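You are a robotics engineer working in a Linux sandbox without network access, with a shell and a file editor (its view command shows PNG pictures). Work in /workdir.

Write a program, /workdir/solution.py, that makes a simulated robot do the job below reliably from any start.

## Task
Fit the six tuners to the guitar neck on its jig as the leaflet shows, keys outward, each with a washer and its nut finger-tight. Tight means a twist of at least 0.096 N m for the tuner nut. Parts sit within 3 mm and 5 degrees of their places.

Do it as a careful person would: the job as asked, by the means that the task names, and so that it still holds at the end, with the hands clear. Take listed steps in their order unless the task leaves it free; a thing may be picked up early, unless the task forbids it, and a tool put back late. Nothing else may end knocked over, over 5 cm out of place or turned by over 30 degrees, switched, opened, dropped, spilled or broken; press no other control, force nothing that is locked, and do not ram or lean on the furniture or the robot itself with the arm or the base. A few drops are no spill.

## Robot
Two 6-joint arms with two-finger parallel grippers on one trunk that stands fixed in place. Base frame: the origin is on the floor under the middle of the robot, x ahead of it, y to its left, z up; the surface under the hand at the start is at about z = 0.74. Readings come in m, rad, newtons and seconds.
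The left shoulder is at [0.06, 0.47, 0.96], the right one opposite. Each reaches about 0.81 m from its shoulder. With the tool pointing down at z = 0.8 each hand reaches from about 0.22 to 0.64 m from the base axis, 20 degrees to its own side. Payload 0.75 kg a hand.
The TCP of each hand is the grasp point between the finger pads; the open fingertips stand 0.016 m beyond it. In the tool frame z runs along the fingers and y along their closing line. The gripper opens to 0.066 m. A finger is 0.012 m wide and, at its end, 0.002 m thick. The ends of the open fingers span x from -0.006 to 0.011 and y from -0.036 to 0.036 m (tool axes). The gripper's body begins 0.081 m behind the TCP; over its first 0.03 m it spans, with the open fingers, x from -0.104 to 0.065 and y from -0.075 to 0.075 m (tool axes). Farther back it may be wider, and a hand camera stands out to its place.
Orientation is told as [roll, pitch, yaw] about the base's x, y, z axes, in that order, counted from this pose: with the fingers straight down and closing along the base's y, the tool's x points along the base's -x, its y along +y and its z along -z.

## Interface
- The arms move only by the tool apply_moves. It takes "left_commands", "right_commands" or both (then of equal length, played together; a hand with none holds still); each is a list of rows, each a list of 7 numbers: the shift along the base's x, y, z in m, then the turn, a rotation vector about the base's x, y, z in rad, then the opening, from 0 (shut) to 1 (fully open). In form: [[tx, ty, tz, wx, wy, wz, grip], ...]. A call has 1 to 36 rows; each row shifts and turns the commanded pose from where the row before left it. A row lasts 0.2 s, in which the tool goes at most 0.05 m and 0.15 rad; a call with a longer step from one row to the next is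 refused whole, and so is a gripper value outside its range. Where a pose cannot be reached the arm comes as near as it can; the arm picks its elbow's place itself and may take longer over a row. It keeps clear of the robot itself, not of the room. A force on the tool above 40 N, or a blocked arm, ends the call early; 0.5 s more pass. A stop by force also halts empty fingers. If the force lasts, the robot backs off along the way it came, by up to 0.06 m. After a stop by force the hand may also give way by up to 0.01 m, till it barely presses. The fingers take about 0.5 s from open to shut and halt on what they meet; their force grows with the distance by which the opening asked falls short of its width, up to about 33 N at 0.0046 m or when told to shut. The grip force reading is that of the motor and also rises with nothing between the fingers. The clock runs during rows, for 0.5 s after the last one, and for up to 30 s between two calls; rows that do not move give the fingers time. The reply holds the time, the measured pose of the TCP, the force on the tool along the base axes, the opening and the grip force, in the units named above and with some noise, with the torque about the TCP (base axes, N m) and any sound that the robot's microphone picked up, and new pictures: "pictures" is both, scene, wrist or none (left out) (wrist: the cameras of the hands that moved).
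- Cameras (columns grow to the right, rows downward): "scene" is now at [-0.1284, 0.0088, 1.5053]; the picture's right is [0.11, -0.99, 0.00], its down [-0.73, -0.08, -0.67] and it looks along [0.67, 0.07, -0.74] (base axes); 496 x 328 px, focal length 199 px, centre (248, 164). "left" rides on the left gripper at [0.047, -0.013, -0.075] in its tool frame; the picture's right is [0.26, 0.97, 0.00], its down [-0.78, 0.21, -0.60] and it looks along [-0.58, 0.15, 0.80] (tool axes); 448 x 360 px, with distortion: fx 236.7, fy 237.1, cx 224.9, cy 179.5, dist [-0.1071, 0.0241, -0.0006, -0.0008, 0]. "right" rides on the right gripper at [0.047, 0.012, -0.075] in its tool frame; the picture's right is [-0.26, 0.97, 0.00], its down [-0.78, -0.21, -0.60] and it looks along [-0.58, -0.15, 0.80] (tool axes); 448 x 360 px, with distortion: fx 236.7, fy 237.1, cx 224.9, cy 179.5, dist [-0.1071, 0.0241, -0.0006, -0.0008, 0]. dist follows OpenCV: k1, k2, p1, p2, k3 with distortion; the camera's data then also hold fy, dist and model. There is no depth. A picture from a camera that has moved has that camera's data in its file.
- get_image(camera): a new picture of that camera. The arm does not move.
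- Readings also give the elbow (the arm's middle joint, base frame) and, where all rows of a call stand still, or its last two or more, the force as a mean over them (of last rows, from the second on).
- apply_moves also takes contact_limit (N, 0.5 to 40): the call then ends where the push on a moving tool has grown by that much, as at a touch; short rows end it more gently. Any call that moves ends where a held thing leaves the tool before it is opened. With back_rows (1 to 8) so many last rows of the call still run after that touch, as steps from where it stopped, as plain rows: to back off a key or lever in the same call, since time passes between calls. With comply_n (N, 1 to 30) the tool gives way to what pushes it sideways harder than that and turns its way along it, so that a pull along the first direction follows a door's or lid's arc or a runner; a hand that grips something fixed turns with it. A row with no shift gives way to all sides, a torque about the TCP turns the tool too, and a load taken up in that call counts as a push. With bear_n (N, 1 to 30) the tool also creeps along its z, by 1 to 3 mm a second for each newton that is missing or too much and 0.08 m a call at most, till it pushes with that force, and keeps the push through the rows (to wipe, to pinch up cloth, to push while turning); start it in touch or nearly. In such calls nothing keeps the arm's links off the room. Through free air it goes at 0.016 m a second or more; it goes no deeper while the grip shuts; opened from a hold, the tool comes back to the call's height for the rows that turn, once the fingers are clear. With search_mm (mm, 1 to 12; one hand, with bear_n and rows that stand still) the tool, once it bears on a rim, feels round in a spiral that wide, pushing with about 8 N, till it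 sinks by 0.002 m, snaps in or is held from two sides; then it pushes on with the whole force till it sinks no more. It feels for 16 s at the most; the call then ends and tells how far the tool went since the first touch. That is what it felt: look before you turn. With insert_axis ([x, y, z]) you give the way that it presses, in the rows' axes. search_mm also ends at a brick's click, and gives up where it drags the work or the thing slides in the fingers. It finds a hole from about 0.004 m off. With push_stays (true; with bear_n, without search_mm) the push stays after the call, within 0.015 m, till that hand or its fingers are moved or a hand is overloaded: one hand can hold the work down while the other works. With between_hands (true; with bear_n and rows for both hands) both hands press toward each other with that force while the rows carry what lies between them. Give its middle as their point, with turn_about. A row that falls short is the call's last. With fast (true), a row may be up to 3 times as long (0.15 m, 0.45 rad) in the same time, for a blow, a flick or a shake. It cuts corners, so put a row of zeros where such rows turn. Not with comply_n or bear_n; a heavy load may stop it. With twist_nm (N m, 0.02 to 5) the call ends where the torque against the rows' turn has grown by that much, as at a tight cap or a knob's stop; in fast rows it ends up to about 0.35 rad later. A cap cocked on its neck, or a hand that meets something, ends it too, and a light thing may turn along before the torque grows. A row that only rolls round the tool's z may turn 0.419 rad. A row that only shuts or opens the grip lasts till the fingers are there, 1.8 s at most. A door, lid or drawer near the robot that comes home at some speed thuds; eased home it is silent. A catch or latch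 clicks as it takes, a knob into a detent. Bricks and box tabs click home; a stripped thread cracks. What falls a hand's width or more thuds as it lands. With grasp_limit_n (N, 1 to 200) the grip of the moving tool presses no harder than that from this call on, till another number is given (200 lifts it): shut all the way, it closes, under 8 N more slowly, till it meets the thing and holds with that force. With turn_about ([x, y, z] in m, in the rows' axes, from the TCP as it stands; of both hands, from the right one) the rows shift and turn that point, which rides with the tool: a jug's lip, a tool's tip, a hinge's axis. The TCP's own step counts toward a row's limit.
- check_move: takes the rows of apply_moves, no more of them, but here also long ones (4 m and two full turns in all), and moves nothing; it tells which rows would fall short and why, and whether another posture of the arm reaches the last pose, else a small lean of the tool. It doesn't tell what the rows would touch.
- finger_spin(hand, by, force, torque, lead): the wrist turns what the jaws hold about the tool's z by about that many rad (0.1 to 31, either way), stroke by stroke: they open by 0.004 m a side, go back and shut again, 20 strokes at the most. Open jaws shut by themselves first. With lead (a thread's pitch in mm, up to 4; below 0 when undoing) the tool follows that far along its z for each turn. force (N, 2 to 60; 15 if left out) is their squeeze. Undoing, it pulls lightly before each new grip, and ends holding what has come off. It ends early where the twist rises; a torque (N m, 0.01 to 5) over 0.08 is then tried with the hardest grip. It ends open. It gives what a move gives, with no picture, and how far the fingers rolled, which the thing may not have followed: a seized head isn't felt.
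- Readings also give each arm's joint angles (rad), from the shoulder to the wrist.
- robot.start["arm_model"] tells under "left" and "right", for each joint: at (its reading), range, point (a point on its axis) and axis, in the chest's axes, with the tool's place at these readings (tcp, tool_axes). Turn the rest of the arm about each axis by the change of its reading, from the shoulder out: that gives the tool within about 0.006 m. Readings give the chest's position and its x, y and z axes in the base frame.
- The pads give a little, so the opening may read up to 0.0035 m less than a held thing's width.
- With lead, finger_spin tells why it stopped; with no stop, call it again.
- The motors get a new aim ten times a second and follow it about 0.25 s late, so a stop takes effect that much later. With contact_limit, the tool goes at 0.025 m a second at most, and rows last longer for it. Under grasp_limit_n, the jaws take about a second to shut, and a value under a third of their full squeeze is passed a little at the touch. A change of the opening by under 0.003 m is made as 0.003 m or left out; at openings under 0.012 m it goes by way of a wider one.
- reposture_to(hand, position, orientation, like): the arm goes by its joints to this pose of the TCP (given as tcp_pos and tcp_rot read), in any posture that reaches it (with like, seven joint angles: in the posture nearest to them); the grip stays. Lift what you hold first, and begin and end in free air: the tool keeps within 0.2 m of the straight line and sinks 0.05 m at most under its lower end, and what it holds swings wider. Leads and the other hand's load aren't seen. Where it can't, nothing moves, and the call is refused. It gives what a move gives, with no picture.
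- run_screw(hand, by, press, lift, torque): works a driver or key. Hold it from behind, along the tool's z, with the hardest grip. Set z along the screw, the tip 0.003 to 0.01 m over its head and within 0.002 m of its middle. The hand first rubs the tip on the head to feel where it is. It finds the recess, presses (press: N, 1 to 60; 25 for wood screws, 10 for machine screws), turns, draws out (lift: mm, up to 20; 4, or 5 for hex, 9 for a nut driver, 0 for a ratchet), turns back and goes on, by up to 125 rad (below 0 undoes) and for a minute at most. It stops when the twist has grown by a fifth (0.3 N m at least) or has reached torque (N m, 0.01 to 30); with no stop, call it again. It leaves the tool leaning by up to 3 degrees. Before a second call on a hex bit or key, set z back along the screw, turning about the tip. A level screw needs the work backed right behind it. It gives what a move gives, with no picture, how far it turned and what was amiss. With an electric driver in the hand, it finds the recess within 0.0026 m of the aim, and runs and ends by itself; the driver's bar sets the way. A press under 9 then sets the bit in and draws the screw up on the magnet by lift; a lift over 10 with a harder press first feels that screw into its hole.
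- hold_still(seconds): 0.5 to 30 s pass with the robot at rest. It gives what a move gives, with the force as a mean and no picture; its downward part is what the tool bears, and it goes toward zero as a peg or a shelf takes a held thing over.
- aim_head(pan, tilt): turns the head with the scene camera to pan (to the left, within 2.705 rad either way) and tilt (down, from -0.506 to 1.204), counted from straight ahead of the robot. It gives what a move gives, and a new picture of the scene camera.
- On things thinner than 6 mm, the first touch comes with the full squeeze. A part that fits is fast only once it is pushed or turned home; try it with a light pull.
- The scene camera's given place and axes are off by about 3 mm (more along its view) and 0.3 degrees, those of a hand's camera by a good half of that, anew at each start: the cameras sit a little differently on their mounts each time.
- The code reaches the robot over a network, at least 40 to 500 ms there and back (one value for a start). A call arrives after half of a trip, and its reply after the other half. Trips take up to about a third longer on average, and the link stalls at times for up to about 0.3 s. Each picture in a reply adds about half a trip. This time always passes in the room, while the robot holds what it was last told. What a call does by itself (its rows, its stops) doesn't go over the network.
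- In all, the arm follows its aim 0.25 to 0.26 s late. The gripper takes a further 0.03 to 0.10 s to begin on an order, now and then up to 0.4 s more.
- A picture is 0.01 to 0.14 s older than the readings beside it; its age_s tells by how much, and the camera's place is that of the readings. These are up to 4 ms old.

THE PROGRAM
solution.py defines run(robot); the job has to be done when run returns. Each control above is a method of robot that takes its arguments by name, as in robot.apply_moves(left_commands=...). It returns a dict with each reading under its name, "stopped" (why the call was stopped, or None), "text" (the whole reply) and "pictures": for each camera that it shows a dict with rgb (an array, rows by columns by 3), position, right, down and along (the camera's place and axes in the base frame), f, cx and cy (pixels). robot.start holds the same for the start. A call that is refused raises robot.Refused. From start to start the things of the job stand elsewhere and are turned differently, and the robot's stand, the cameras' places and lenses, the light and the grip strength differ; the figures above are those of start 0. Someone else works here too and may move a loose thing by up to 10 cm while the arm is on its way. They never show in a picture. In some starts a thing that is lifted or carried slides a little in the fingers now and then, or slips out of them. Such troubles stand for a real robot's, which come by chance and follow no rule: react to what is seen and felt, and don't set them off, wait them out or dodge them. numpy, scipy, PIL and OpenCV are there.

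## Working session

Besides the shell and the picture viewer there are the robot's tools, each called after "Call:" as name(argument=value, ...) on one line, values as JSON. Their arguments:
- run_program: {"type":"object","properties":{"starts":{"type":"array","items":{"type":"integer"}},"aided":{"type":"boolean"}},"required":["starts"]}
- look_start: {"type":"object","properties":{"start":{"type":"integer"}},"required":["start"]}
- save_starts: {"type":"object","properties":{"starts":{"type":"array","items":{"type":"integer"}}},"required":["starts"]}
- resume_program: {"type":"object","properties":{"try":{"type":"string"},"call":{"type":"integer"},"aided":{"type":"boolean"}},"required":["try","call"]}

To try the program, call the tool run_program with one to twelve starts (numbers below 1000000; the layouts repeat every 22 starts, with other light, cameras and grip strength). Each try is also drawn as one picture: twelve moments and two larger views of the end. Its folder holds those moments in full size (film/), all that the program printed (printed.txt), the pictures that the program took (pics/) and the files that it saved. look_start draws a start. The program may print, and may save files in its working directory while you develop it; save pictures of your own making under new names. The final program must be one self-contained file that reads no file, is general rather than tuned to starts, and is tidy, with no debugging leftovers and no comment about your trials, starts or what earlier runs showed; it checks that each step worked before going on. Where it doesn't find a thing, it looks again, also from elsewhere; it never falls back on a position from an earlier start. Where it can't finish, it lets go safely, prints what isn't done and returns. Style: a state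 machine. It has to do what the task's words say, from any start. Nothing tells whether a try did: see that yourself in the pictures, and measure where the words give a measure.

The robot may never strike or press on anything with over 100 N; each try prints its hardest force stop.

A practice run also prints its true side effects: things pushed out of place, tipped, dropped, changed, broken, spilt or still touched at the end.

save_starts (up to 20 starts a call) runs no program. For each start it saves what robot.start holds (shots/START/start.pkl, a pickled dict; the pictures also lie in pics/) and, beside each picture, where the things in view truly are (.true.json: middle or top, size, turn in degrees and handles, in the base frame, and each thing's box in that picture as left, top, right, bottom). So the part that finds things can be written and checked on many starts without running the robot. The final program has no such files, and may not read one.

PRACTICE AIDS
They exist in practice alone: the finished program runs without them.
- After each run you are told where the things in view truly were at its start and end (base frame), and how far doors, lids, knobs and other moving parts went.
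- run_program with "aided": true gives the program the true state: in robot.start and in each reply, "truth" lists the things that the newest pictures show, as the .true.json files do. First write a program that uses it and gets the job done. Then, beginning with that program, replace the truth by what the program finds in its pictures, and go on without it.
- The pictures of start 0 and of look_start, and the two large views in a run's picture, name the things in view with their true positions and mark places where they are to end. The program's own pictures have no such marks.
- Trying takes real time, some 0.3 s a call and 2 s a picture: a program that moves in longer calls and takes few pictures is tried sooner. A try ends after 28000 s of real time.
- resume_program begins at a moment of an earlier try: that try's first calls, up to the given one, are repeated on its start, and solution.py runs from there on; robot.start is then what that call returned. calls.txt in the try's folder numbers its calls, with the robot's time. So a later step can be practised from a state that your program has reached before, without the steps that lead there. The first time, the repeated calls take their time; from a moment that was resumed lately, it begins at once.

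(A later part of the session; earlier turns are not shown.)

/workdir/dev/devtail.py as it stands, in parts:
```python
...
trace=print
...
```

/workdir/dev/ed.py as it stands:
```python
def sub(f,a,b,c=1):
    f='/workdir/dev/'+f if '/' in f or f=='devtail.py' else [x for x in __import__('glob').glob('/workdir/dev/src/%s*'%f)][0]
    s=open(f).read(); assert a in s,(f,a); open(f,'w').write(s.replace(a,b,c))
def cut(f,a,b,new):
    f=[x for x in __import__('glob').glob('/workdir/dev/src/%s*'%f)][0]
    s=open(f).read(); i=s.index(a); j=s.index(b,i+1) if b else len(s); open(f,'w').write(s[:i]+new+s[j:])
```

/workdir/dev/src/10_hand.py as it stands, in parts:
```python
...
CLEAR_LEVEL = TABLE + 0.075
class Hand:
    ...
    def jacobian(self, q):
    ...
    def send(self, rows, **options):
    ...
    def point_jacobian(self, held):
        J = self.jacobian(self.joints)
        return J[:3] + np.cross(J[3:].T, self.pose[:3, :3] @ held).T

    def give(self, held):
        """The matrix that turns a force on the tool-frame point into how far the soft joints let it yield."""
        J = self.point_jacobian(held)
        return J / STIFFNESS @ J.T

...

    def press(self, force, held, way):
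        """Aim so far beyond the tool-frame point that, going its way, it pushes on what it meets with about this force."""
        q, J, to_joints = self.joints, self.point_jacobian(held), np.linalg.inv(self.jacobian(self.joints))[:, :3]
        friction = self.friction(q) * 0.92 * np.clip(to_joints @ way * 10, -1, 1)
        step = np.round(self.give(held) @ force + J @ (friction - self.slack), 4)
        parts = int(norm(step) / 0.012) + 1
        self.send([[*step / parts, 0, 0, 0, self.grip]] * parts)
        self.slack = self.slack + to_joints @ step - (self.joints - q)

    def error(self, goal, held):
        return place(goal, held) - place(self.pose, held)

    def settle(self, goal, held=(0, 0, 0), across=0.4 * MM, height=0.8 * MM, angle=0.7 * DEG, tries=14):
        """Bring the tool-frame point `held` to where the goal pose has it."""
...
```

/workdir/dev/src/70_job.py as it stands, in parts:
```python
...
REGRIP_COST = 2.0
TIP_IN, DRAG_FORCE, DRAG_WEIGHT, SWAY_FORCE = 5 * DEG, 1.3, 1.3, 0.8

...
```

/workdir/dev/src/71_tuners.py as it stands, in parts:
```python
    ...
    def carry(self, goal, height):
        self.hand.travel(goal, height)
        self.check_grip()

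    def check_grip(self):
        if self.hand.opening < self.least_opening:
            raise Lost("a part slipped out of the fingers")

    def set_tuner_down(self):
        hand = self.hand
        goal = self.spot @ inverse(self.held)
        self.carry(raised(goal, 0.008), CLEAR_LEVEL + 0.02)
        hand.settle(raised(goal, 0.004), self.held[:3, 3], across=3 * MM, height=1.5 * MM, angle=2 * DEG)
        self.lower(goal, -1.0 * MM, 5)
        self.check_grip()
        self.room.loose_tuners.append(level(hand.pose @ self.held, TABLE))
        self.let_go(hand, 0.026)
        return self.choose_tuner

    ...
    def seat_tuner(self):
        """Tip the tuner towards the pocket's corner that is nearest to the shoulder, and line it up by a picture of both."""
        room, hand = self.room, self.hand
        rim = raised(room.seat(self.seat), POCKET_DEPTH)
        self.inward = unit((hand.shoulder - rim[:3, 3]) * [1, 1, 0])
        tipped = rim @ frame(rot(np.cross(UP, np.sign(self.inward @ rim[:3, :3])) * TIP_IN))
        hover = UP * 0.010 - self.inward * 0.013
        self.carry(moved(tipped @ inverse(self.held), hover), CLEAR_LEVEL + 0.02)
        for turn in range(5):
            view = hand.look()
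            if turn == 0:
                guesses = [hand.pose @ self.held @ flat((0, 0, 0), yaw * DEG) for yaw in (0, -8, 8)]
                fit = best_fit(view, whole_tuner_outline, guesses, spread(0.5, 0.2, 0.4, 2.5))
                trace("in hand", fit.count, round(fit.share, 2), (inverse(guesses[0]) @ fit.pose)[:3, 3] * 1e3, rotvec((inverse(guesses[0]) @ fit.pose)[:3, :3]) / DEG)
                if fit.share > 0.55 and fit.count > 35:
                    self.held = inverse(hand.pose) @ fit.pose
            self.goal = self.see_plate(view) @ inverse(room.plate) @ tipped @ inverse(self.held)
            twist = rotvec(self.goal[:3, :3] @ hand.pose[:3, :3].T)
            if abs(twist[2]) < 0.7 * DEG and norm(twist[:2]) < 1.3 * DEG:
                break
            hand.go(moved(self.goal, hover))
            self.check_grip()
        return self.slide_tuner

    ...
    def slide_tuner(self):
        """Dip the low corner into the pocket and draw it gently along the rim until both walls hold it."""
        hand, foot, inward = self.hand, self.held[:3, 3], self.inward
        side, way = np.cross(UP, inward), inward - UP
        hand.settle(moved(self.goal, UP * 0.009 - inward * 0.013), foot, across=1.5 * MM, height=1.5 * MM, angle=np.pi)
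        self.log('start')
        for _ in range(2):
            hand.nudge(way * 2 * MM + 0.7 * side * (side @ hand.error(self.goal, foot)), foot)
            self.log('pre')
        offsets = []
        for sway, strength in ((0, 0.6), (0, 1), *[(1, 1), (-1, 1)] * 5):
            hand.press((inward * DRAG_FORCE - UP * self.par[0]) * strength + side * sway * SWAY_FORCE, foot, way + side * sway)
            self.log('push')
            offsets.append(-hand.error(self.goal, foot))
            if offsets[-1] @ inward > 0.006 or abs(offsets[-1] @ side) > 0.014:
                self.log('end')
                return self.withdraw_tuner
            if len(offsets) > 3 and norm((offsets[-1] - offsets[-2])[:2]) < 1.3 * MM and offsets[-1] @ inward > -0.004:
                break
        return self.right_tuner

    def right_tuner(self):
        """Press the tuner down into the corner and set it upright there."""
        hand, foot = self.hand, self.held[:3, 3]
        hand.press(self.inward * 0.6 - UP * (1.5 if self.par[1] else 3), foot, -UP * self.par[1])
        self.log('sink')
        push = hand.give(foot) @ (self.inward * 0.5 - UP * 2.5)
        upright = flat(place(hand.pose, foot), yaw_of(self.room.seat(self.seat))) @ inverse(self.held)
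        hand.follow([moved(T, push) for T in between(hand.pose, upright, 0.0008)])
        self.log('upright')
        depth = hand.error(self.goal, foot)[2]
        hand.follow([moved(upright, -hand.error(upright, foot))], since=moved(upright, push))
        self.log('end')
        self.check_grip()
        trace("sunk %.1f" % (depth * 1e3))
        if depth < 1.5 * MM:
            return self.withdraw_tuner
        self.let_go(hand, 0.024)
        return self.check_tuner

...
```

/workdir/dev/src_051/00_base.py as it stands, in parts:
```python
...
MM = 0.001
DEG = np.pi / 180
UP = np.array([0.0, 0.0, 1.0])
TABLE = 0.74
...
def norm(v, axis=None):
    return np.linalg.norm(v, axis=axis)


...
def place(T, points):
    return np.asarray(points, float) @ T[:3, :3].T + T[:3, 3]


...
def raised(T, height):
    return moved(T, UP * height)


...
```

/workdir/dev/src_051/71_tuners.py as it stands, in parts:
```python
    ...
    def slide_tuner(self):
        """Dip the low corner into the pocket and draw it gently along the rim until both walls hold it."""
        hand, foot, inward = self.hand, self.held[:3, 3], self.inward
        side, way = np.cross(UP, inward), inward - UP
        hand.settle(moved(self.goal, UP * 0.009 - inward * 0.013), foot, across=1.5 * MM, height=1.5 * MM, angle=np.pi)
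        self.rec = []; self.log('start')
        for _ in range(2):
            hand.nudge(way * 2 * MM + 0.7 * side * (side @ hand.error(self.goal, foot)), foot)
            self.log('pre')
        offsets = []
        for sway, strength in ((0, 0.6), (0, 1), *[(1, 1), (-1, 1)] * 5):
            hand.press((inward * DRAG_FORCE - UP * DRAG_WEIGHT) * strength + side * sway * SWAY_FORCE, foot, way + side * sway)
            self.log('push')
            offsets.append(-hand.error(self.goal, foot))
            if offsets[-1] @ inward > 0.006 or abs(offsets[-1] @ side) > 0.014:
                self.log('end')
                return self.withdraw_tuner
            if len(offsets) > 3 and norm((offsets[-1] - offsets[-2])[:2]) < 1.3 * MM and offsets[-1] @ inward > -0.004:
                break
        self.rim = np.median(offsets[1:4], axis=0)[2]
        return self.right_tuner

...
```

```bash
cd /workdir/dev && cat src/40_tuner.py src/45_neck.py src/50_board.py src/60_room.py; cat devtail.py main.py x2.py b.sh
```

```text
# ---------------------------------------------------------------- the tuners
# A tuner's frame stands at the foot of its post, with the key along +x.

PINCH = np.array([0.003, 0, 0.008])
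BODY, BODY_TOP = rectangle(-0.0096, 0.0096, -0.0106, 0.0106), 0.0114
BUSH_RADIUS, BUSH_TOP, POST_RADIUS, POST_TOP = 0.0049, 0.033, 0.0028, 0.0433
KEY_MIDDLE, KEY_TOP = 0.0307, 0.011
KEY = np.array([[KEY_MIDDLE + 0.0083 * np.sign(c) * abs(c) ** 0.725, 0.01055 * np.sign(s) * abs(s) ** 0.725]
                for c, s in circle((0, 0, 0), 1, 28)[0][:, :2]])
TUNER_BASE_POINTS = np.vstack([lattice(steps(-0.01, 0.01, 0.004), steps(-0.011, 0.011, 0.004), [0.012]),
                               lattice(steps(0.022, 0.039, 0.004), steps(-0.0105, 0.0105, 0.004), [KEY_TOP])])
TUNER_POINTS = np.vstack([TUNER_BASE_POINTS, cylinder(BUSH_RADIUS, 0.018, 0.024), cylinder(BUSH_RADIUS, 0.028, BUSH_TOP),
                          cylinder(POST_RADIUS, 0.038, POST_TOP)])


def in_sight(view, T, points, solids, margin=1):
    """Which of the points lie clear of the solids' outlines in the picture."""
    cover = sum(view.silhouette(place(T, solid), margin) for solid in solids).astype(np.float32)
    return sample(cover, view.project(place(T, points))) < 0.01


def tuner_outline(view, T):
    points, tangents, normals = polygon(KEY, KEY_TOP, 1, 0.25)
    wall = facing(view, T, points, normals)
    parts = [((points, tangents, normals), ~wall, 1.0), ((points, tangents, normals), wall, 0.3),
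             (polygon(BODY, BODY_TOP, 0.0015), True, 0.6)]
    solids = [cylinder(BUSH_RADIUS, BODY_TOP, BUSH_TOP), cylinder(POST_RADIUS, BUSH_TOP, POST_TOP),
              prism(rectangle(0.01, 0.0225, -0.002, 0.002), 0.007, 0.011)]
    edges = []
    for (points, tangents, normals), chosen, weight in parts:
        keep = chosen & in_sight(view, T, points, solids)
        edges.append(Edges(view.blue, points[keep], tangents[keep], -normals[keep], 10, weight))
    return edges


def flanks(view, T, centre, radius, low, high):
    """The two lines along which the camera's rays graze an upright cylinder."""
    aside = np.cross(UP, unit((place(inverse(T), view.eye) - centre) * [1, 1, 0]))
    axis = centre + steps(low, high, 0.0007)[:, None] * UP
    return joined([(axis + side * radius, np.tile(UP, (len(axis), 1)), np.tile(side, (len(axis), 1))) for side in (aside, -aside)])


def post_edges(view, T, foot=np.zeros(3)):
    return joined([circle(foot + UP * POST_TOP, POST_RADIUS - 0.0004, 20), flanks(view, T, foot, POST_RADIUS, 0.036, POST_TOP - MM)])


def posts_outline(view, T):
    return [Edges(view.rgb, *joined([post_edges(view, T, seat - UP * POCKET_DEPTH) for seat in SEATS]), 14)]


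def whole_tuner_outline(view, T):
    return tuner_outline(view, T) + [Edges(view.rgb, *post_edges(view, T), 14, 0.6)]


def find_post(view, T, reach):
    """Where near its place the picture best shows the end of a tuner's post, an evenly coloured disc with a clear rim.

    Gives the level shift from that place, and how good the likeness is.
    """
    step, half = 0.25 * MM, (0.0035 + reach,) * 2
    plan = np.dstack([view.plan(channel, raised(T, POST_TOP), half, step) for channel in cv2.split(np.sqrt(view.rgb))])
    slopes = np.stack(np.gradient(np.nan_to_num(plan), axis=(0, 1)), -1)
    grid = np.moveaxis(np.mgrid[-14:15, -14:15], 0, -1) * step

    def mean(values, weights):
        return cv2.matchTemplate(values.astype(np.float32), (weights / weights.sum()).astype(np.float32), cv2.TM_CCORR)

    rough = mean(norm(norm(slopes, 3), 2), norm(grid, 2) < 1.7 * MM)
    rim = [mean(norm(slopes @ way, 2), np.exp(-0.5 * (norm(grid - way * 2.55 * MM, 2) / step) ** 2))
           for way in circle((0, 0, 0), 1, 16)[0][:, :2]]
    likeness = np.log(np.add(rim, 0.05)).mean(0) - np.log(rough + 0.08)
    shift = np.unravel_index(likeness.argmax(), likeness.shape) - (np.array(likeness.shape) - 1) / 2
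    return T[:3, :2] @ shift * step, float(likeness.max())


def sits_flat(view, seat):
    """Whether the tuner stands upright in its pocket rather than with an edge on the rim."""
    fit = Fit(view, whole_tuner_outline, seat, spread(0.5, 0.3, 0.5, 1), (3, 2, 1.5, 1.5))
    trace("sits", fit.count, round(fit.share, 2), (fit.pose[:3, 3] - seat[:3, 3]) * 1e3, round(find_post(view, seat, MM)[1], 2), find_post(view, seat, 0.011)[0] * 1e3, round(find_post(view, seat, 0.011)[1], 2))
    return fit.share > 0.45 and find_post(view, seat, MM)[1] > 0.25


def find_tuners(view):
    """Fits of the upright tuners that a hand picture shows well."""
    step, half = 0.0015, 0.3
    below = flat([*view.eye[:2], TABLE + KEY_TOP])
    plan = view.plan(view.blue, below, (half, half), step)
    light = np.log(np.nan_to_num(plan, nan=np.nanmedian(plan)) + 8).astype(np.float32)
    round_spot = cv2.getStructuringElement(cv2.MORPH_ELLIPSE, (9, 9))
    solid = cv2.morphologyEx(light, cv2.MORPH_OPEN, round_spot)
    raised_spots = cv2.morphologyEx(solid, cv2.MORPH_TOPHAT, cv2.getStructuringElement(cv2.MORPH_ELLIPSE, (19, 19)))
    _, _, stats, centres = cv2.connectedComponentsWithStats((raised_spots > 0.35).astype(np.uint8))
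    probes = np.array([[x, y, BODY_TOP] for x in (-0.007, 0, 0.007) for y in (-0.008, 0.008)]
                      + [[x, 0, KEY_TOP] for x in (0.013, 0.016, 0.019)])
    gaps = np.array([[x, y, KEY_TOP] for x in (0.014, 0.018) for y in (-0.009, -0.006, 0.006, 0.009)])
    fits = []
    for area, centre in zip(stats[1:, 4] * step ** 2, centres[1:]):
        key = place(below, [*(centre[::-1] * step - half), -KEY_TOP])
        if not 1.5e-4 < area < 6e-4 or norm(key[:2] - view.eye[:2]) > 1.6 * (view.eye[2] - TABLE):
            continue

        def contrast(T):
            on, off = (np.nan_to_num(sample(view.blue, view.project(place(T, p)))) for p in (probes, gaps))
            return np.sqrt(on).mean() - np.sqrt(off).mean()

        guess = max((flat(key, yaw) @ flat([-KEY_MIDDLE, 0, 0]) for yaw in np.arange(0, 360, 5) * DEG), key=contrast)
        fit = Fit(view, tuner_outline, guess, spread(4, 1.0, 0.3, 10), (3, 2.5, 1.5, 1.5))
        if fit.share > 0.66 and fit.count > 42:
            fits.append(fit)
    return fits
# ---------------------------------------------------------------- the neck
# Its frame stands on the headstock's face, amid the six holes, with the heel along +y.

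HEAD_THICKNESS, HOLE_RADIUS, FRETBOARD_TOP = 0.015, 0.00522, 0.012
NECK_BALANCE, NECK_SEAT = 0.243, 0.022
HEAD = np.array([[-0.012, -0.086], [0.041, -0.072], [0.039, 0.06], [0.024, 0.077], [-0.024, 0.077], [-0.039, 0.06],
                 [-0.041, -0.066]])
HEAD_POINTS = lattice(steps(-0.041, 0.041, 0.004), steps(-0.082, 0.09, 0.004), [0])
NECK_POINTS = np.vstack([HEAD_POINTS, lattice(steps(-0.027, 0.027, 0.006), steps(0.094, 0.548, 0.006), [FRETBOARD_TOP + 0.002])])
HEAD_PATTERN = Pattern(3 * MM, (rectangle(-0.056, 0.056, -0.1, 0.14), -1), (rectangle(-0.024, 0.024, 0.07, 0.1), 1), (HEAD, 1))
HOLES_PATTERN = Pattern(MM, *[(disc(seat, radius), value) for radius, value in ((0.009, 1), (0.005, -1)) for seat in SEATS])


def head_outline(view, T):
    points, tangents, normals = polygon(HEAD, 0, 0.003)
    rim = ~facing(view, T, points, normals) & (points[:, 1] < 0.07)
    return [Edges(view.red, *joined([circle(seat, HOLE_RADIUS, 20) for seat in SEATS]), 25),
            Edges(view.rgb, points[rim], tangents[rim], normals[rim], 20)]


def spot_neck(scene, guess):
    return HEAD_PATTERN.search(scene, scene.red - scene.blue, guess, np.array([0.2, 0.3]), range(-30, 31, 5))


def locate_neck(view, guess, reach=0.06, turn=24):
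    rough, _ = HOLES_PATTERN.search(view, view.red, guess, reach, np.arange(-turn, turn + 1, 3))
    return Fit(view, head_outline, rough, spread(5, 5, 3, 4), (8, 6, 4, 2.5, 1.5, 1.5))


# ---------------------------------------------------------------- the peg board, washers and nuts
# A washer's or nut's frame stands in the middle of its top face; a nut has flats towards +x and -x.

BOARD, BOARD_TOP, PEG_TOP = rectangle(-0.0725, 0.0725, -0.055, 0.055), TABLE + 0.012, 0.008
WASHER_RADIUS, WASHER_THICKNESS = 0.009, 0.0016
NUT_WIDTH, NUT_THICKNESS, BORE_RADIUS, THREAD_PITCH = 0.014, 0.0063, 0.005, 0.001
HEXAGON = circle((0, 0, 0), NUT_WIDTH / np.sqrt(3), 6)[0][:, :2] @ rot_z(np.pi / 2)[:2, :2].T
WASHER_PEGS = lattice([-0.051, -0.017], [-0.034, 0, 0.034], [PEG_TOP + WASHER_THICKNESS])
NUT_PEGS = lattice([0.017, 0.051], [-0.034, 0, 0.034], [PEG_TOP + NUT_THICKNESS])
BOARD_POINTS = lattice(steps(-0.0725, 0.0725, 0.005), steps(-0.055, 0.055, 0.005), [0])
BOARD_PATTERN = Pattern(3 * MM, (grown(BOARD, 0.015), -1), (BOARD, 1),
                        *[(disc(peg, 0.011), 0) for peg in (*WASHER_PEGS, *NUT_PEGS)])


def board_outline(view, T):
    points, tangents, normals = polygon(BOARD, 0, 0.005, 0.06)
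    wall = facing(view, T, points, normals)
    return [Edges(view.blue, points[k], tangents[k], -normals[k], 20, weight) for k, weight in ((~wall, 1.0), (wall, 0.2))]


def spot_board(scene, guess):
    return BOARD_PATTERN.search(scene, scene.blue, guess, 0.3, range(-90, 90, 6))


def locate_board(view, guess, reach=0.11):
    rough, _ = BOARD_PATTERN.search(view, view.blue, guess, reach, np.arange(-36, 37, 3))
    return Fit(view, board_outline, rough, spread(4, 1.5, 0.3, 3), (8, 6, 4, 2.5, 1.5))


def brass_end_ahead(view, board):
    """The full board's pose, turned so that +x points to the nuts."""
    rings = np.vstack([circle(peg, 0.0061, 12)[0] for peg in NUT_PEGS])
    return max([board, board @ flat((0, 0, 0), np.pi)],
               key=lambda T: np.nansum(sample(view.green - view.blue, view.project(place(T, rings)))))


def washer_outline(view, T):
    parts = []
    for radius, outward in ((WASHER_RADIUS, 1), (HOLE_RADIUS, -1)):
        points, tangents, normals = circle((0, 0, 0), radius, int(radius * 4400))
        wall = facing(view, T, points, outward * normals)
        parts.append((points - UP * WASHER_THICKNESS * wall[:, None], tangents, outward * normals))
    return [Edges(view.rgb.max(2), *joined(parts), 12)]


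def nut_outline(view, T):
    top, bottom = polygon(HEXAGON, 0, 0.0012), polygon(HEXAGON, -NUT_THICKNESS, 0.0012)
    wall = facing(view, T, top[0], top[2])
    return [Edges(view.rgb, *joined([top, [column[wall] for column in bottom], circle((0, 0, 0), BORE_RADIUS, 24)]), 14)]


class Ring:
    """A kind of part that goes from a peg of the board over a post."""

    def __init__(self, name, pegs, outline, width, thickness, reach_down, azimuths, pinch, shut):
        self.name, self.pegs, self.outline, self.width, self.thickness = name, pegs, outline, width, thickness
        self.pinch, self.shut, self.opening = pinch, shut, width + 0.012
        self.body = cylinder(WASHER_RADIUS, -thickness, 0)
        self.leans, azimuths = lattice(RING_LEANS, azimuths, [0]).T[:2]
        self.grips = np.array([tips_at(-UP * reach_down, a * DEG, lean * DEG) for lean, a in zip(self.leans, azimuths)])

    def locate(self, view, guess, reach):
        return best_fit(view, self.outline, around(guess, reach), spread(2, 0.5, 1.5, 5))


RING_LEANS = [0, 12, 22, 30, -12, -22, -30, -36, -41, -45, -48, -51]
HEAD_FACE = NECK_SEAT + POCKET_DEPTH
WASHER_TOP = HEAD_FACE + WASHER_THICKNESS
LOOSE_NUT_TOP, TIGHT_NUT_TOP = 0.0402, WASHER_TOP + NUT_THICKNESS
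WASHER = Ring("washer", WASHER_PEGS, washer_outline, 2 * WASHER_RADIUS, WASHER_THICKNESS, 0.004, range(0, 360, 10), 0.0153, 0.0145)
NUT = Ring("nut", NUT_PEGS, nut_outline, NUT_WIDTH, NUT_THICKNESS, 0.005, range(30, 360, 60), 0.0126, 0)


# ---------------------------------------------------------------- what stands where

STAND_POINTS = np.vstack([lattice([STAND_FRONT + 0.008], steps(-0.7, 0.7, 0.008), steps(0.77, STAND_TOP + 0.008, 0.012)),
                          lattice([0.08, 0.11, 0.14], steps(-0.7, 0.7, 0.02), [STAND_TOP + 0.008])])
LEAFLET_POINTS = np.array([[LEAFLET_SLOPE * z - 0.008, y, z] for y in steps(-LEAFLET_SIZE[0] - 0.008, LEAFLET_SIZE[0] + 0.008, 0.012)
                           for z in steps(0, LEAFLET_SIZE[1] + 0.008, 0.012)])


class Room:
    """The last seen poses of the things on the table."""

    def __init__(self):
        self.plate = self.leaflet = self.neck = self.board = None
        self.loose_tuners = []
        self.used_spots = []
        self.neck_on = False
        self.seated, self.washers, self.nuts, self.tight = [], [], [], []
        self.full_pegs = {kind.name: list(range(6)) for kind in (WASHER, NUT)}

    def seat(self, index):
        """The pose of a tuner in its pocket, key outward."""
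        return self.plate @ flat(SEATS[index] - UP * POCKET_DEPTH, 0 if SEATS[index, 0] > 0 else np.pi)

    def obstacles(self, apart_from=None):
        """Points on everything that the gripper must not touch, leaving out the part at the given pose and what lies under it."""
        things = [(np.eye(4), STAND_POINTS), (self.plate, JIG_POINTS), (self.leaflet, LEAFLET_POINTS),
                  (self.neck, NECK_POINTS), (self.board, BOARD_POINTS)]
        parts = [(T, TUNER_POINTS) for T in self.loose_tuners + [self.seat(k) for k in self.seated]]
        parts += [(self.seat(k), cylinder(WASHER_RADIUS, WASHER_TOP, TIGHT_NUT_TOP)) for k in self.tight]
        if self.board is not None:
            parts += [(self.board @ flat([*peg[:2], 0]), cylinder(WASHER_RADIUS, PEG_TOP, PEG_TOP + NUT_THICKNESS))
                      for peg in (*WASHER_PEGS, *NUT_PEGS)]
        things += [(T, points) for T, points in parts if apart_from is None or apart(T, apart_from) > 0.008]
        points = np.vstack([place(T, points) for T, points in things if T is not None])
        if self.neck_on and apart_from is not None and apart(apart_from, self.plate) < 0.06:
            points = points[points[:, 2] > self.neck[2, 3] + MM]
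        return points


def apart(A, B):
    return norm(A[:2, 3] - B[:2, 3])




# ---- development only
import pickle, time, sys, os, traceback
np.set_printoptions(suppress=True, linewidth=200, precision=2, legacy='1.25')
CAP=[2200,25]
class Logged:
    def __init__(s, robot, base=0):
        s.r = robot; s.start = robot.start; s.Refused = robot.Refused; s.log = [('start', {}, robot.start)]; s.last=robot.start; s.base=base; s.stops=0
    @property
    def n(s): return s.base+len(s.log)-1
    def __getattr__(s, n):
        if n.startswith('__'): raise AttributeError(n)
        def f(**k):
            if len(s.log)>CAP[0] or s.stops>CAP[1]: raise KeyboardInterrupt('cap')
            o = getattr(s.r, n)(**k); s.log.append((n, k, o))
            if 'time' in o: s.last=o
            if o.get('stopped') and 'torque' not in o['stopped']: s.stops+=1
            if o.get('stopped'): print('   [%d] %s stopped: %s' % (s.n, n, o['stopped'][:130]))
            extra=[l[:170] for l in o.get('text','').split('\n') if any(w in l for w in ('sound','heard','click','thud','crack','left the','out of reach'))]
            if extra: print('   [%d]' % s.n, extra)
            return o
        return f
    def save(s, n='log.pkl'): pickle.dump(s.log, open(n, 'wb'))
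VIEWS=[]
trace=print
_look=Hand.look
def look(self):
    v=_look(self); v.n=len(self.robot.log)-1
    VIEWS.append(dict(n=v.n,hand=self.name,pose=v.pose,tool=v.tool,joints=v.joints,opening=v.opening,tag=TAG[0])); return v
Hand.look=look
TAG=[None]
class _P(pickle.Pickler):
    def persistent_id(s,o):
        if isinstance(o,Logged): return 'robot'
class _U(pickle.Unpickler):
    def persistent_load(s,i): return s.robot
    def find_class(s,m,n):
        return globals()[n] if n in globals() and isinstance(globals()[n],type) and globals()[n].__module__==Job.__module__ else super().find_class(m,n)
def plain(o):
    if isinstance(o,Logged): return ('@robot',)
    if isinstance(o,Hand): return ('@hand',o.name)
    if isinstance(o,Ring): return ('@ring',o.name)
    if type(o) in (list,tuple): return type(o)(plain(x) for x in o)
    if type(o) is dict: return {k:plain(x) for k,x in o.items()}
    if type(o).__module__==Job.__module__: return ('@obj',type(o).__name__,plain(vars(o)))
    return o
def unplain(o,job):
    if type(o) is tuple and o and isinstance(o[0],str):
        if o[0]=='@robot': return job.robot
        if o[0]=='@ring': return WASHER if o[1]=='washer' else NUT
        if o[0]=='@hand': return job.H[o[1]]
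        if o[0]=='@obj': x=globals()[o[1]].__new__(globals()[o[1]]); vars(x).update(unplain(o[2],job)); return x
    if type(o) in (list,tuple): return type(o)(unplain(x,job) for x in o)
    if type(o) is dict: return {k:unplain(x,job) for k,x in o.items()}
    return o
def checkpoint(job,name):
    os.makedirs('ck',exist_ok=True)
    hands={h.name:plain({k:v for k,v in vars(h).items() if k!='reply'}) for h in job.hands}
    pickle.dump((name,hands,plain({k:v for k,v in vars(job).items() if k not in ('H','trouble')})),open('ck/%d.pkl'%job.robot.n,'wb'))
def restore(robot,blob):
    name,hands,state=pickle.loads(blob); job=Job.__new__(Job); job.robot=robot; job.H={h:Hand.__new__(Hand) for h in hands}
    for h in hands: vars(job.H[h]).update(unplain(hands[h],job))
    vars(job).update(unplain(state,job)); return job,name
RESUMES=[]
STOP_AT=None
def truths(robot,name):
    for e in robot.log[::-1]:
        if e[2].get('truth'): return [t for t in e[2]['truth'] if t['name']==name]
    return []
def dev(f):
    def run(robot):
        def off(r):
            hs=pickle.loads(r[1])[1]
            return sum(abs(hs[h]['joints'][k]-robot.start[h+'_joint angles'][j]) for h in hs for k,j in ((1,1),(2,3)))
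        RESUME=min(RESUMES,key=off) if len(RESUMES)>1 else RESUMES[0] if RESUMES else None
        robot=Logged(robot,RESUME[0] if RESUME else 0)
        out=sys.stdout; sys.stdout=open('out.txt','w',buffering=1)
        try:
            if RESUME: job,name=restore(robot,RESUME[1])
            else: job,name=Job(robot),'find_things'
            f(job,name)
        except BaseException:
            traceback.print_exc(file=sys.stdout)
        finally: robot.save(); pickle.dump(VIEWS,open('views.pkl','wb'))
    return run
def drive(job,name,until=None):
    state=getattr(job,name)
    while state and state.__name__!=until:
        TAG[0]=state.__name__; checkpoint(job,state.__name__); print('== %s [%d]'%(state.__name__,job.robot.n))
        try: state=state()
        except (Trouble,job.robot.Refused) as t:
            print('!! TROUBLE',type(t).__name__,t,'[%d]'%job.robot.n); job.trouble=t; state=job.recover
    if state: checkpoint(job,state.__name__); print('== %s [%d] (held)'%(state.__name__,job.robot.n))
@dev
def run(job,name):
    drive(job,name)
CAP[0]=650
REC=[]
def near(self,p):
    t=[t for t in truths(self.robot,'tuner') if norm(np.array(t['centre'][:2])-p[:2])<0.03]
    t=min(t,key=lambda t:norm(np.array(t['centre'][:2])-p[:2])) if t else None
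    return (t['tilt'],t['yaw'],round(t['foot_top_z'][0]*1e3),round(t['foot_top_z'][1]*1e3)) if t else (np.nan,)*4
def log(self,tag):
    if tag=='start':
        self.rec=[]; k=len(REC)+int(self.room.plate[0,3]*1e4); self.par=((1.3,2.3)[k%2],k//2%2)
    hand,foot=self.hand,self.held[:3,3]; T=hand.pose@self.held; seat=self.room.seat(self.seat)
    self.rec.append((tag,self.robot.n,-hand.error(self.goal, foot)*1e3*np.r_[np.sign(self.inward[:2]),1],rotvec((T@inverse(seat))[:3,:3])/DEG,near(self,place(T,[0.0145,0,0])),hand.joints.copy()))
    if tag=='end':
        g=[k for k,G in enumerate(TUNER_GRIPS) if np.allclose(G,self.grip)][0]
        REC.append(dict(seat=self.seat,hand=hand.name,par=(TUNER_LEANS[g],TUNER_AZIMUTHS[g]),var=self.par,rec=self.rec)); pickle.dump(REC,open('rec.pkl','wb'))
Job.log=log
@dev
def run(job,name):
    drive(job,name,'find_neck')
#!/bin/bash
# ./b.sh [-r run call]... files...
cd /workdir/dev; R="import base64"
while [ "$1" = "-r" ]; do R="$R
"$(python3 -c "
import base64;print('RESUMES.append((%d,base64.b64decode(%r)))'%($3,base64.b64encode(open('/workdir/runs/$2/ck/$3.pkl','rb').read()).decode()))"); shift 3; done
(cat src/*.py devtail.py; echo "$R"; cat "$@") > ../solution.py; python3 -m py_compile ../solution.py
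```

```bash
cd /workdir/dev && cat ed.py && cp -r src src_052 && cat > e1.py <<'EOF'
from ed import *
cut('10', '    def press(self, force, held, way):', '    def error(self, goal, held):', '''    def lead(self, shift, held, way):
        """Aim so far beyond the tool-frame point, on top of what friction takes when it goes its way."""
        q, to_joints = self.joints, np.linalg.inv(self.jacobian(self.joints))[:, :3]
        friction = self.friction(q) * 0.92 * np.clip(to_joints @ way * 10, -1, 1)
        step = np.round(shift + self.point_jacobian(held) @ (friction - self.slack), 4)
        parts = int(norm(step) / 0.012) + 1
        self.send([[*step / parts, 0, 0, 0, self.grip]] * parts)
        self.slack = self.slack + to_joints @ step - (self.joints - q)

    def press(self, force, held, way):
        """Going its way, the tool-frame point is to push on what it meets with about this force."""
        self.lead(self.give(held) @ force, held, way)

    def touch_down(self, held, floor):
        """Sink until the tool-frame point will go no lower, or is at the floor level, and then stop pushing."""
        spot, stalls = place(self.pose, held), 0
        for _ in range(25):
            before = place(self.pose, held)
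            if stalls == 2 or before[2] < floor:
                break
            self.lead(np.r_[0.5 * (spot - before)[:2], -0.003 - 0.002 * stalls], held, -UP)
            stalls = stalls + 1 if before[2] - place(self.pose, held)[2] < MM else 0
            trace("    down", (place(self.pose, held) - [*spot[:2], floor]) * 1e3, stalls)
        self.lead(np.zeros(3), held, np.zeros(3))

''')
sub('70', 'TIP_IN, DRAG_FORCE, DRAG_WEIGHT, SWAY_FORCE = 5 * DEG, 1.3, 1.3, 0.8', 'TIP_IN, DRAG_FORCE, DRAG_WEIGHT, SWAY_FORCE = 5 * DEG, 1.3, 1.8, 0.8')
cut('71', '        self.carry(raised(goal, 0.008), CLEAR_LEVEL + 0.02)', '        self.check_grip()\n        self.room.loose_tuners.append', '''        self.carry(raised(goal, 0.016), CLEAR_LEVEL + 0.02)
        hand.settle(raised(goal, 0.013), self.held[:3, 3], across=3 * MM, height=3 * MM, angle=2 * DEG)
        hand.touch_down(self.held[:3, 3], TABLE - 0.003)
''')
sub('71', '''                if fit.share > 0.55 and fit.count > 35:
''', '''                if fit.share < 0.42:
                    return self.withdraw_tuner
                if fit.share > 0.55 and fit.count > 35:
''')
import re
s=open('src/71_tuners.py').read()
s=re.sub(r"\n *self\.log\('\w+'\)", "", s)
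s=s.replace("UP * self.par[0]", "UP * DRAG_WEIGHT").replace("self.inward * 0.6 - UP * (1.5 if self.par[1] else 3), foot, -UP * self.par[1]", "self.inward * 0.6 - UP * 1.5, foot, -UP")
open('src/71_tuners.py','w').write(s)
EOF
python3 e1.py && grep -n "self.par\|self.log" src/*.py
```

```text
def sub(f,a,b,c=1):
    f='/workdir/dev/'+f if '/' in f or f=='devtail.py' else [x for x in __import__('glob').glob('/workdir/dev/src/%s*'%f)][0]
    s=open(f).read(); assert a in s,(f,a); open(f,'w').write(s.replace(a,b,c))
def cut(f,a,b,new):
    f=[x for x in __import__('glob').glob('/workdir/dev/src/%s*'%f)][0]
    s=open(f).read(); i=s.index(a); j=s.index(b,i+1) if b else len(s); open(f,'w').write(s[:i]+new+s[j:])
src/70_job.py:52:            self.park(hand)
src/70_job.py:63:        self.park(self.left if hand is self.right else self.right)
src/70_job.py:68:            self.park(hand)
```

```bash
cd /workdir/runs && ls | tail -5; grep -h "turned" 041*/out.txt 043*/out.txt | grep -o "op [0-9.]*" | sort | uniq -c | tr '\n' ';'; echo; grep -h "^top" 041*/out.txt 043*/out.txt | grep -o "op [0-9.]*$" | sort | uniq -c | tr '\n' ';'; echo; grep -h -B1 -A3 "torque grew" 041*/out.txt | cut -c1-170 | head -50
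```

```text
052_start19
052_start2
052_start3
052_start5
052_start8
      2 op 12.9;      1 op 13.0;     68 op 13.2;     64 op 13.3;      4 op 13.5;      3 op 13.6;      1 op 13.8;      2 op 14.3;      1 op 14.4;      1 op 14.6;      1 op 14.7;      2 op 14.9;     13 op 15.0;      1 op 15.2;      2 op 15.3;
     53 op 13.5;     26 op 13.6;     37 op 13.8;     46 op 13.9;      5 op 14.1;      1 op 14.3;      1 op 14.4;      1 op 14.9;      7 op 15.3;      1 op 15.5;      7 op 15.6;      1 op 15.9;      1 op 5.1;
== turn_nut [867]
   [868] apply_moves stopped: stopped in row 11 (left hand): the torque grew by the amount asked; the commanded pose is now the measured one
     turned 77 [-0.93  0.27 -0.56] op 13.3 [-0.06, 0.0, -0.16] [(0.783, 105.0)]
== grip_nut [870]
top 33.56 yaw 433 True 10 [-0.05  0.43 -0.4 ] op 13.9
--
== turn_nut [996]
   [997] apply_moves stopped: stopped in row 5 (right hand): the torque grew by the amount asked; the commanded pose is now the measured one
     turned 28 [-1.23 -0.57 -0.41] op 13.3 [-0.14, 0.0, -0.15] [(0.784, 77.0)]
== grip_nut [999]
top 33.97 yaw 466 True 2 [-1.44 -1.21 -1.52] op 13.9
--
== turn_nut [1145]
   [1146] apply_moves stopped: stopped in row 3 (right hand): the torque grew by the amount asked; the commanded pose is now the measured one
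     turned 4 [-0.73 -1.99  0.62] op 13.6 [-0.13, 0.15, 0.0] [(0.783, 41.0)]
== grip_nut [1148]
top 34.41 yaw 487 True 2 [-1.33 -0.78 -3.56] op 13.9
--
== turn_nut [1246]
   [1247] apply_moves stopped: stopped in row 12 (right hand): the torque grew by the amount asked; the commanded pose is now the measured one
     turned 83 [-0.62  0.55  0.26] op 13.3 [-0.18, 0.08, -0.07] [(0.783, 164.0)]
== grip_nut [1249]
top 34.28 yaw 493 True 3 [-2.21 -0.23 -1.29] op 13.9
== turn_nut [1252]
   [1253] apply_moves stopped: stopped in row 3 (right hand): the torque grew by the amount asked; the commanded pose is now the measured one
     turned 4 [-1.88 -0.41 -1.1 ] op 13.6 [-0.17, 0.05, 0.04] [(0.783, 162.0)]
== leave_nut [1253]
== check_nut [1256]
--
== turn_nut [1370]
   [1371] apply_moves stopped: stopped in row 9 (right hand): the torque grew by the amount asked; the commanded pose is now the measured one
     turned 57 [-1.63  0.86 -0.88] op 13.6 [0.16, 0.04, -0.06] []
== grip_nut [1373]
top 33.82 yaw 529 True 1 [-0.58 -0.9  -0.5 ] op 14.3
```

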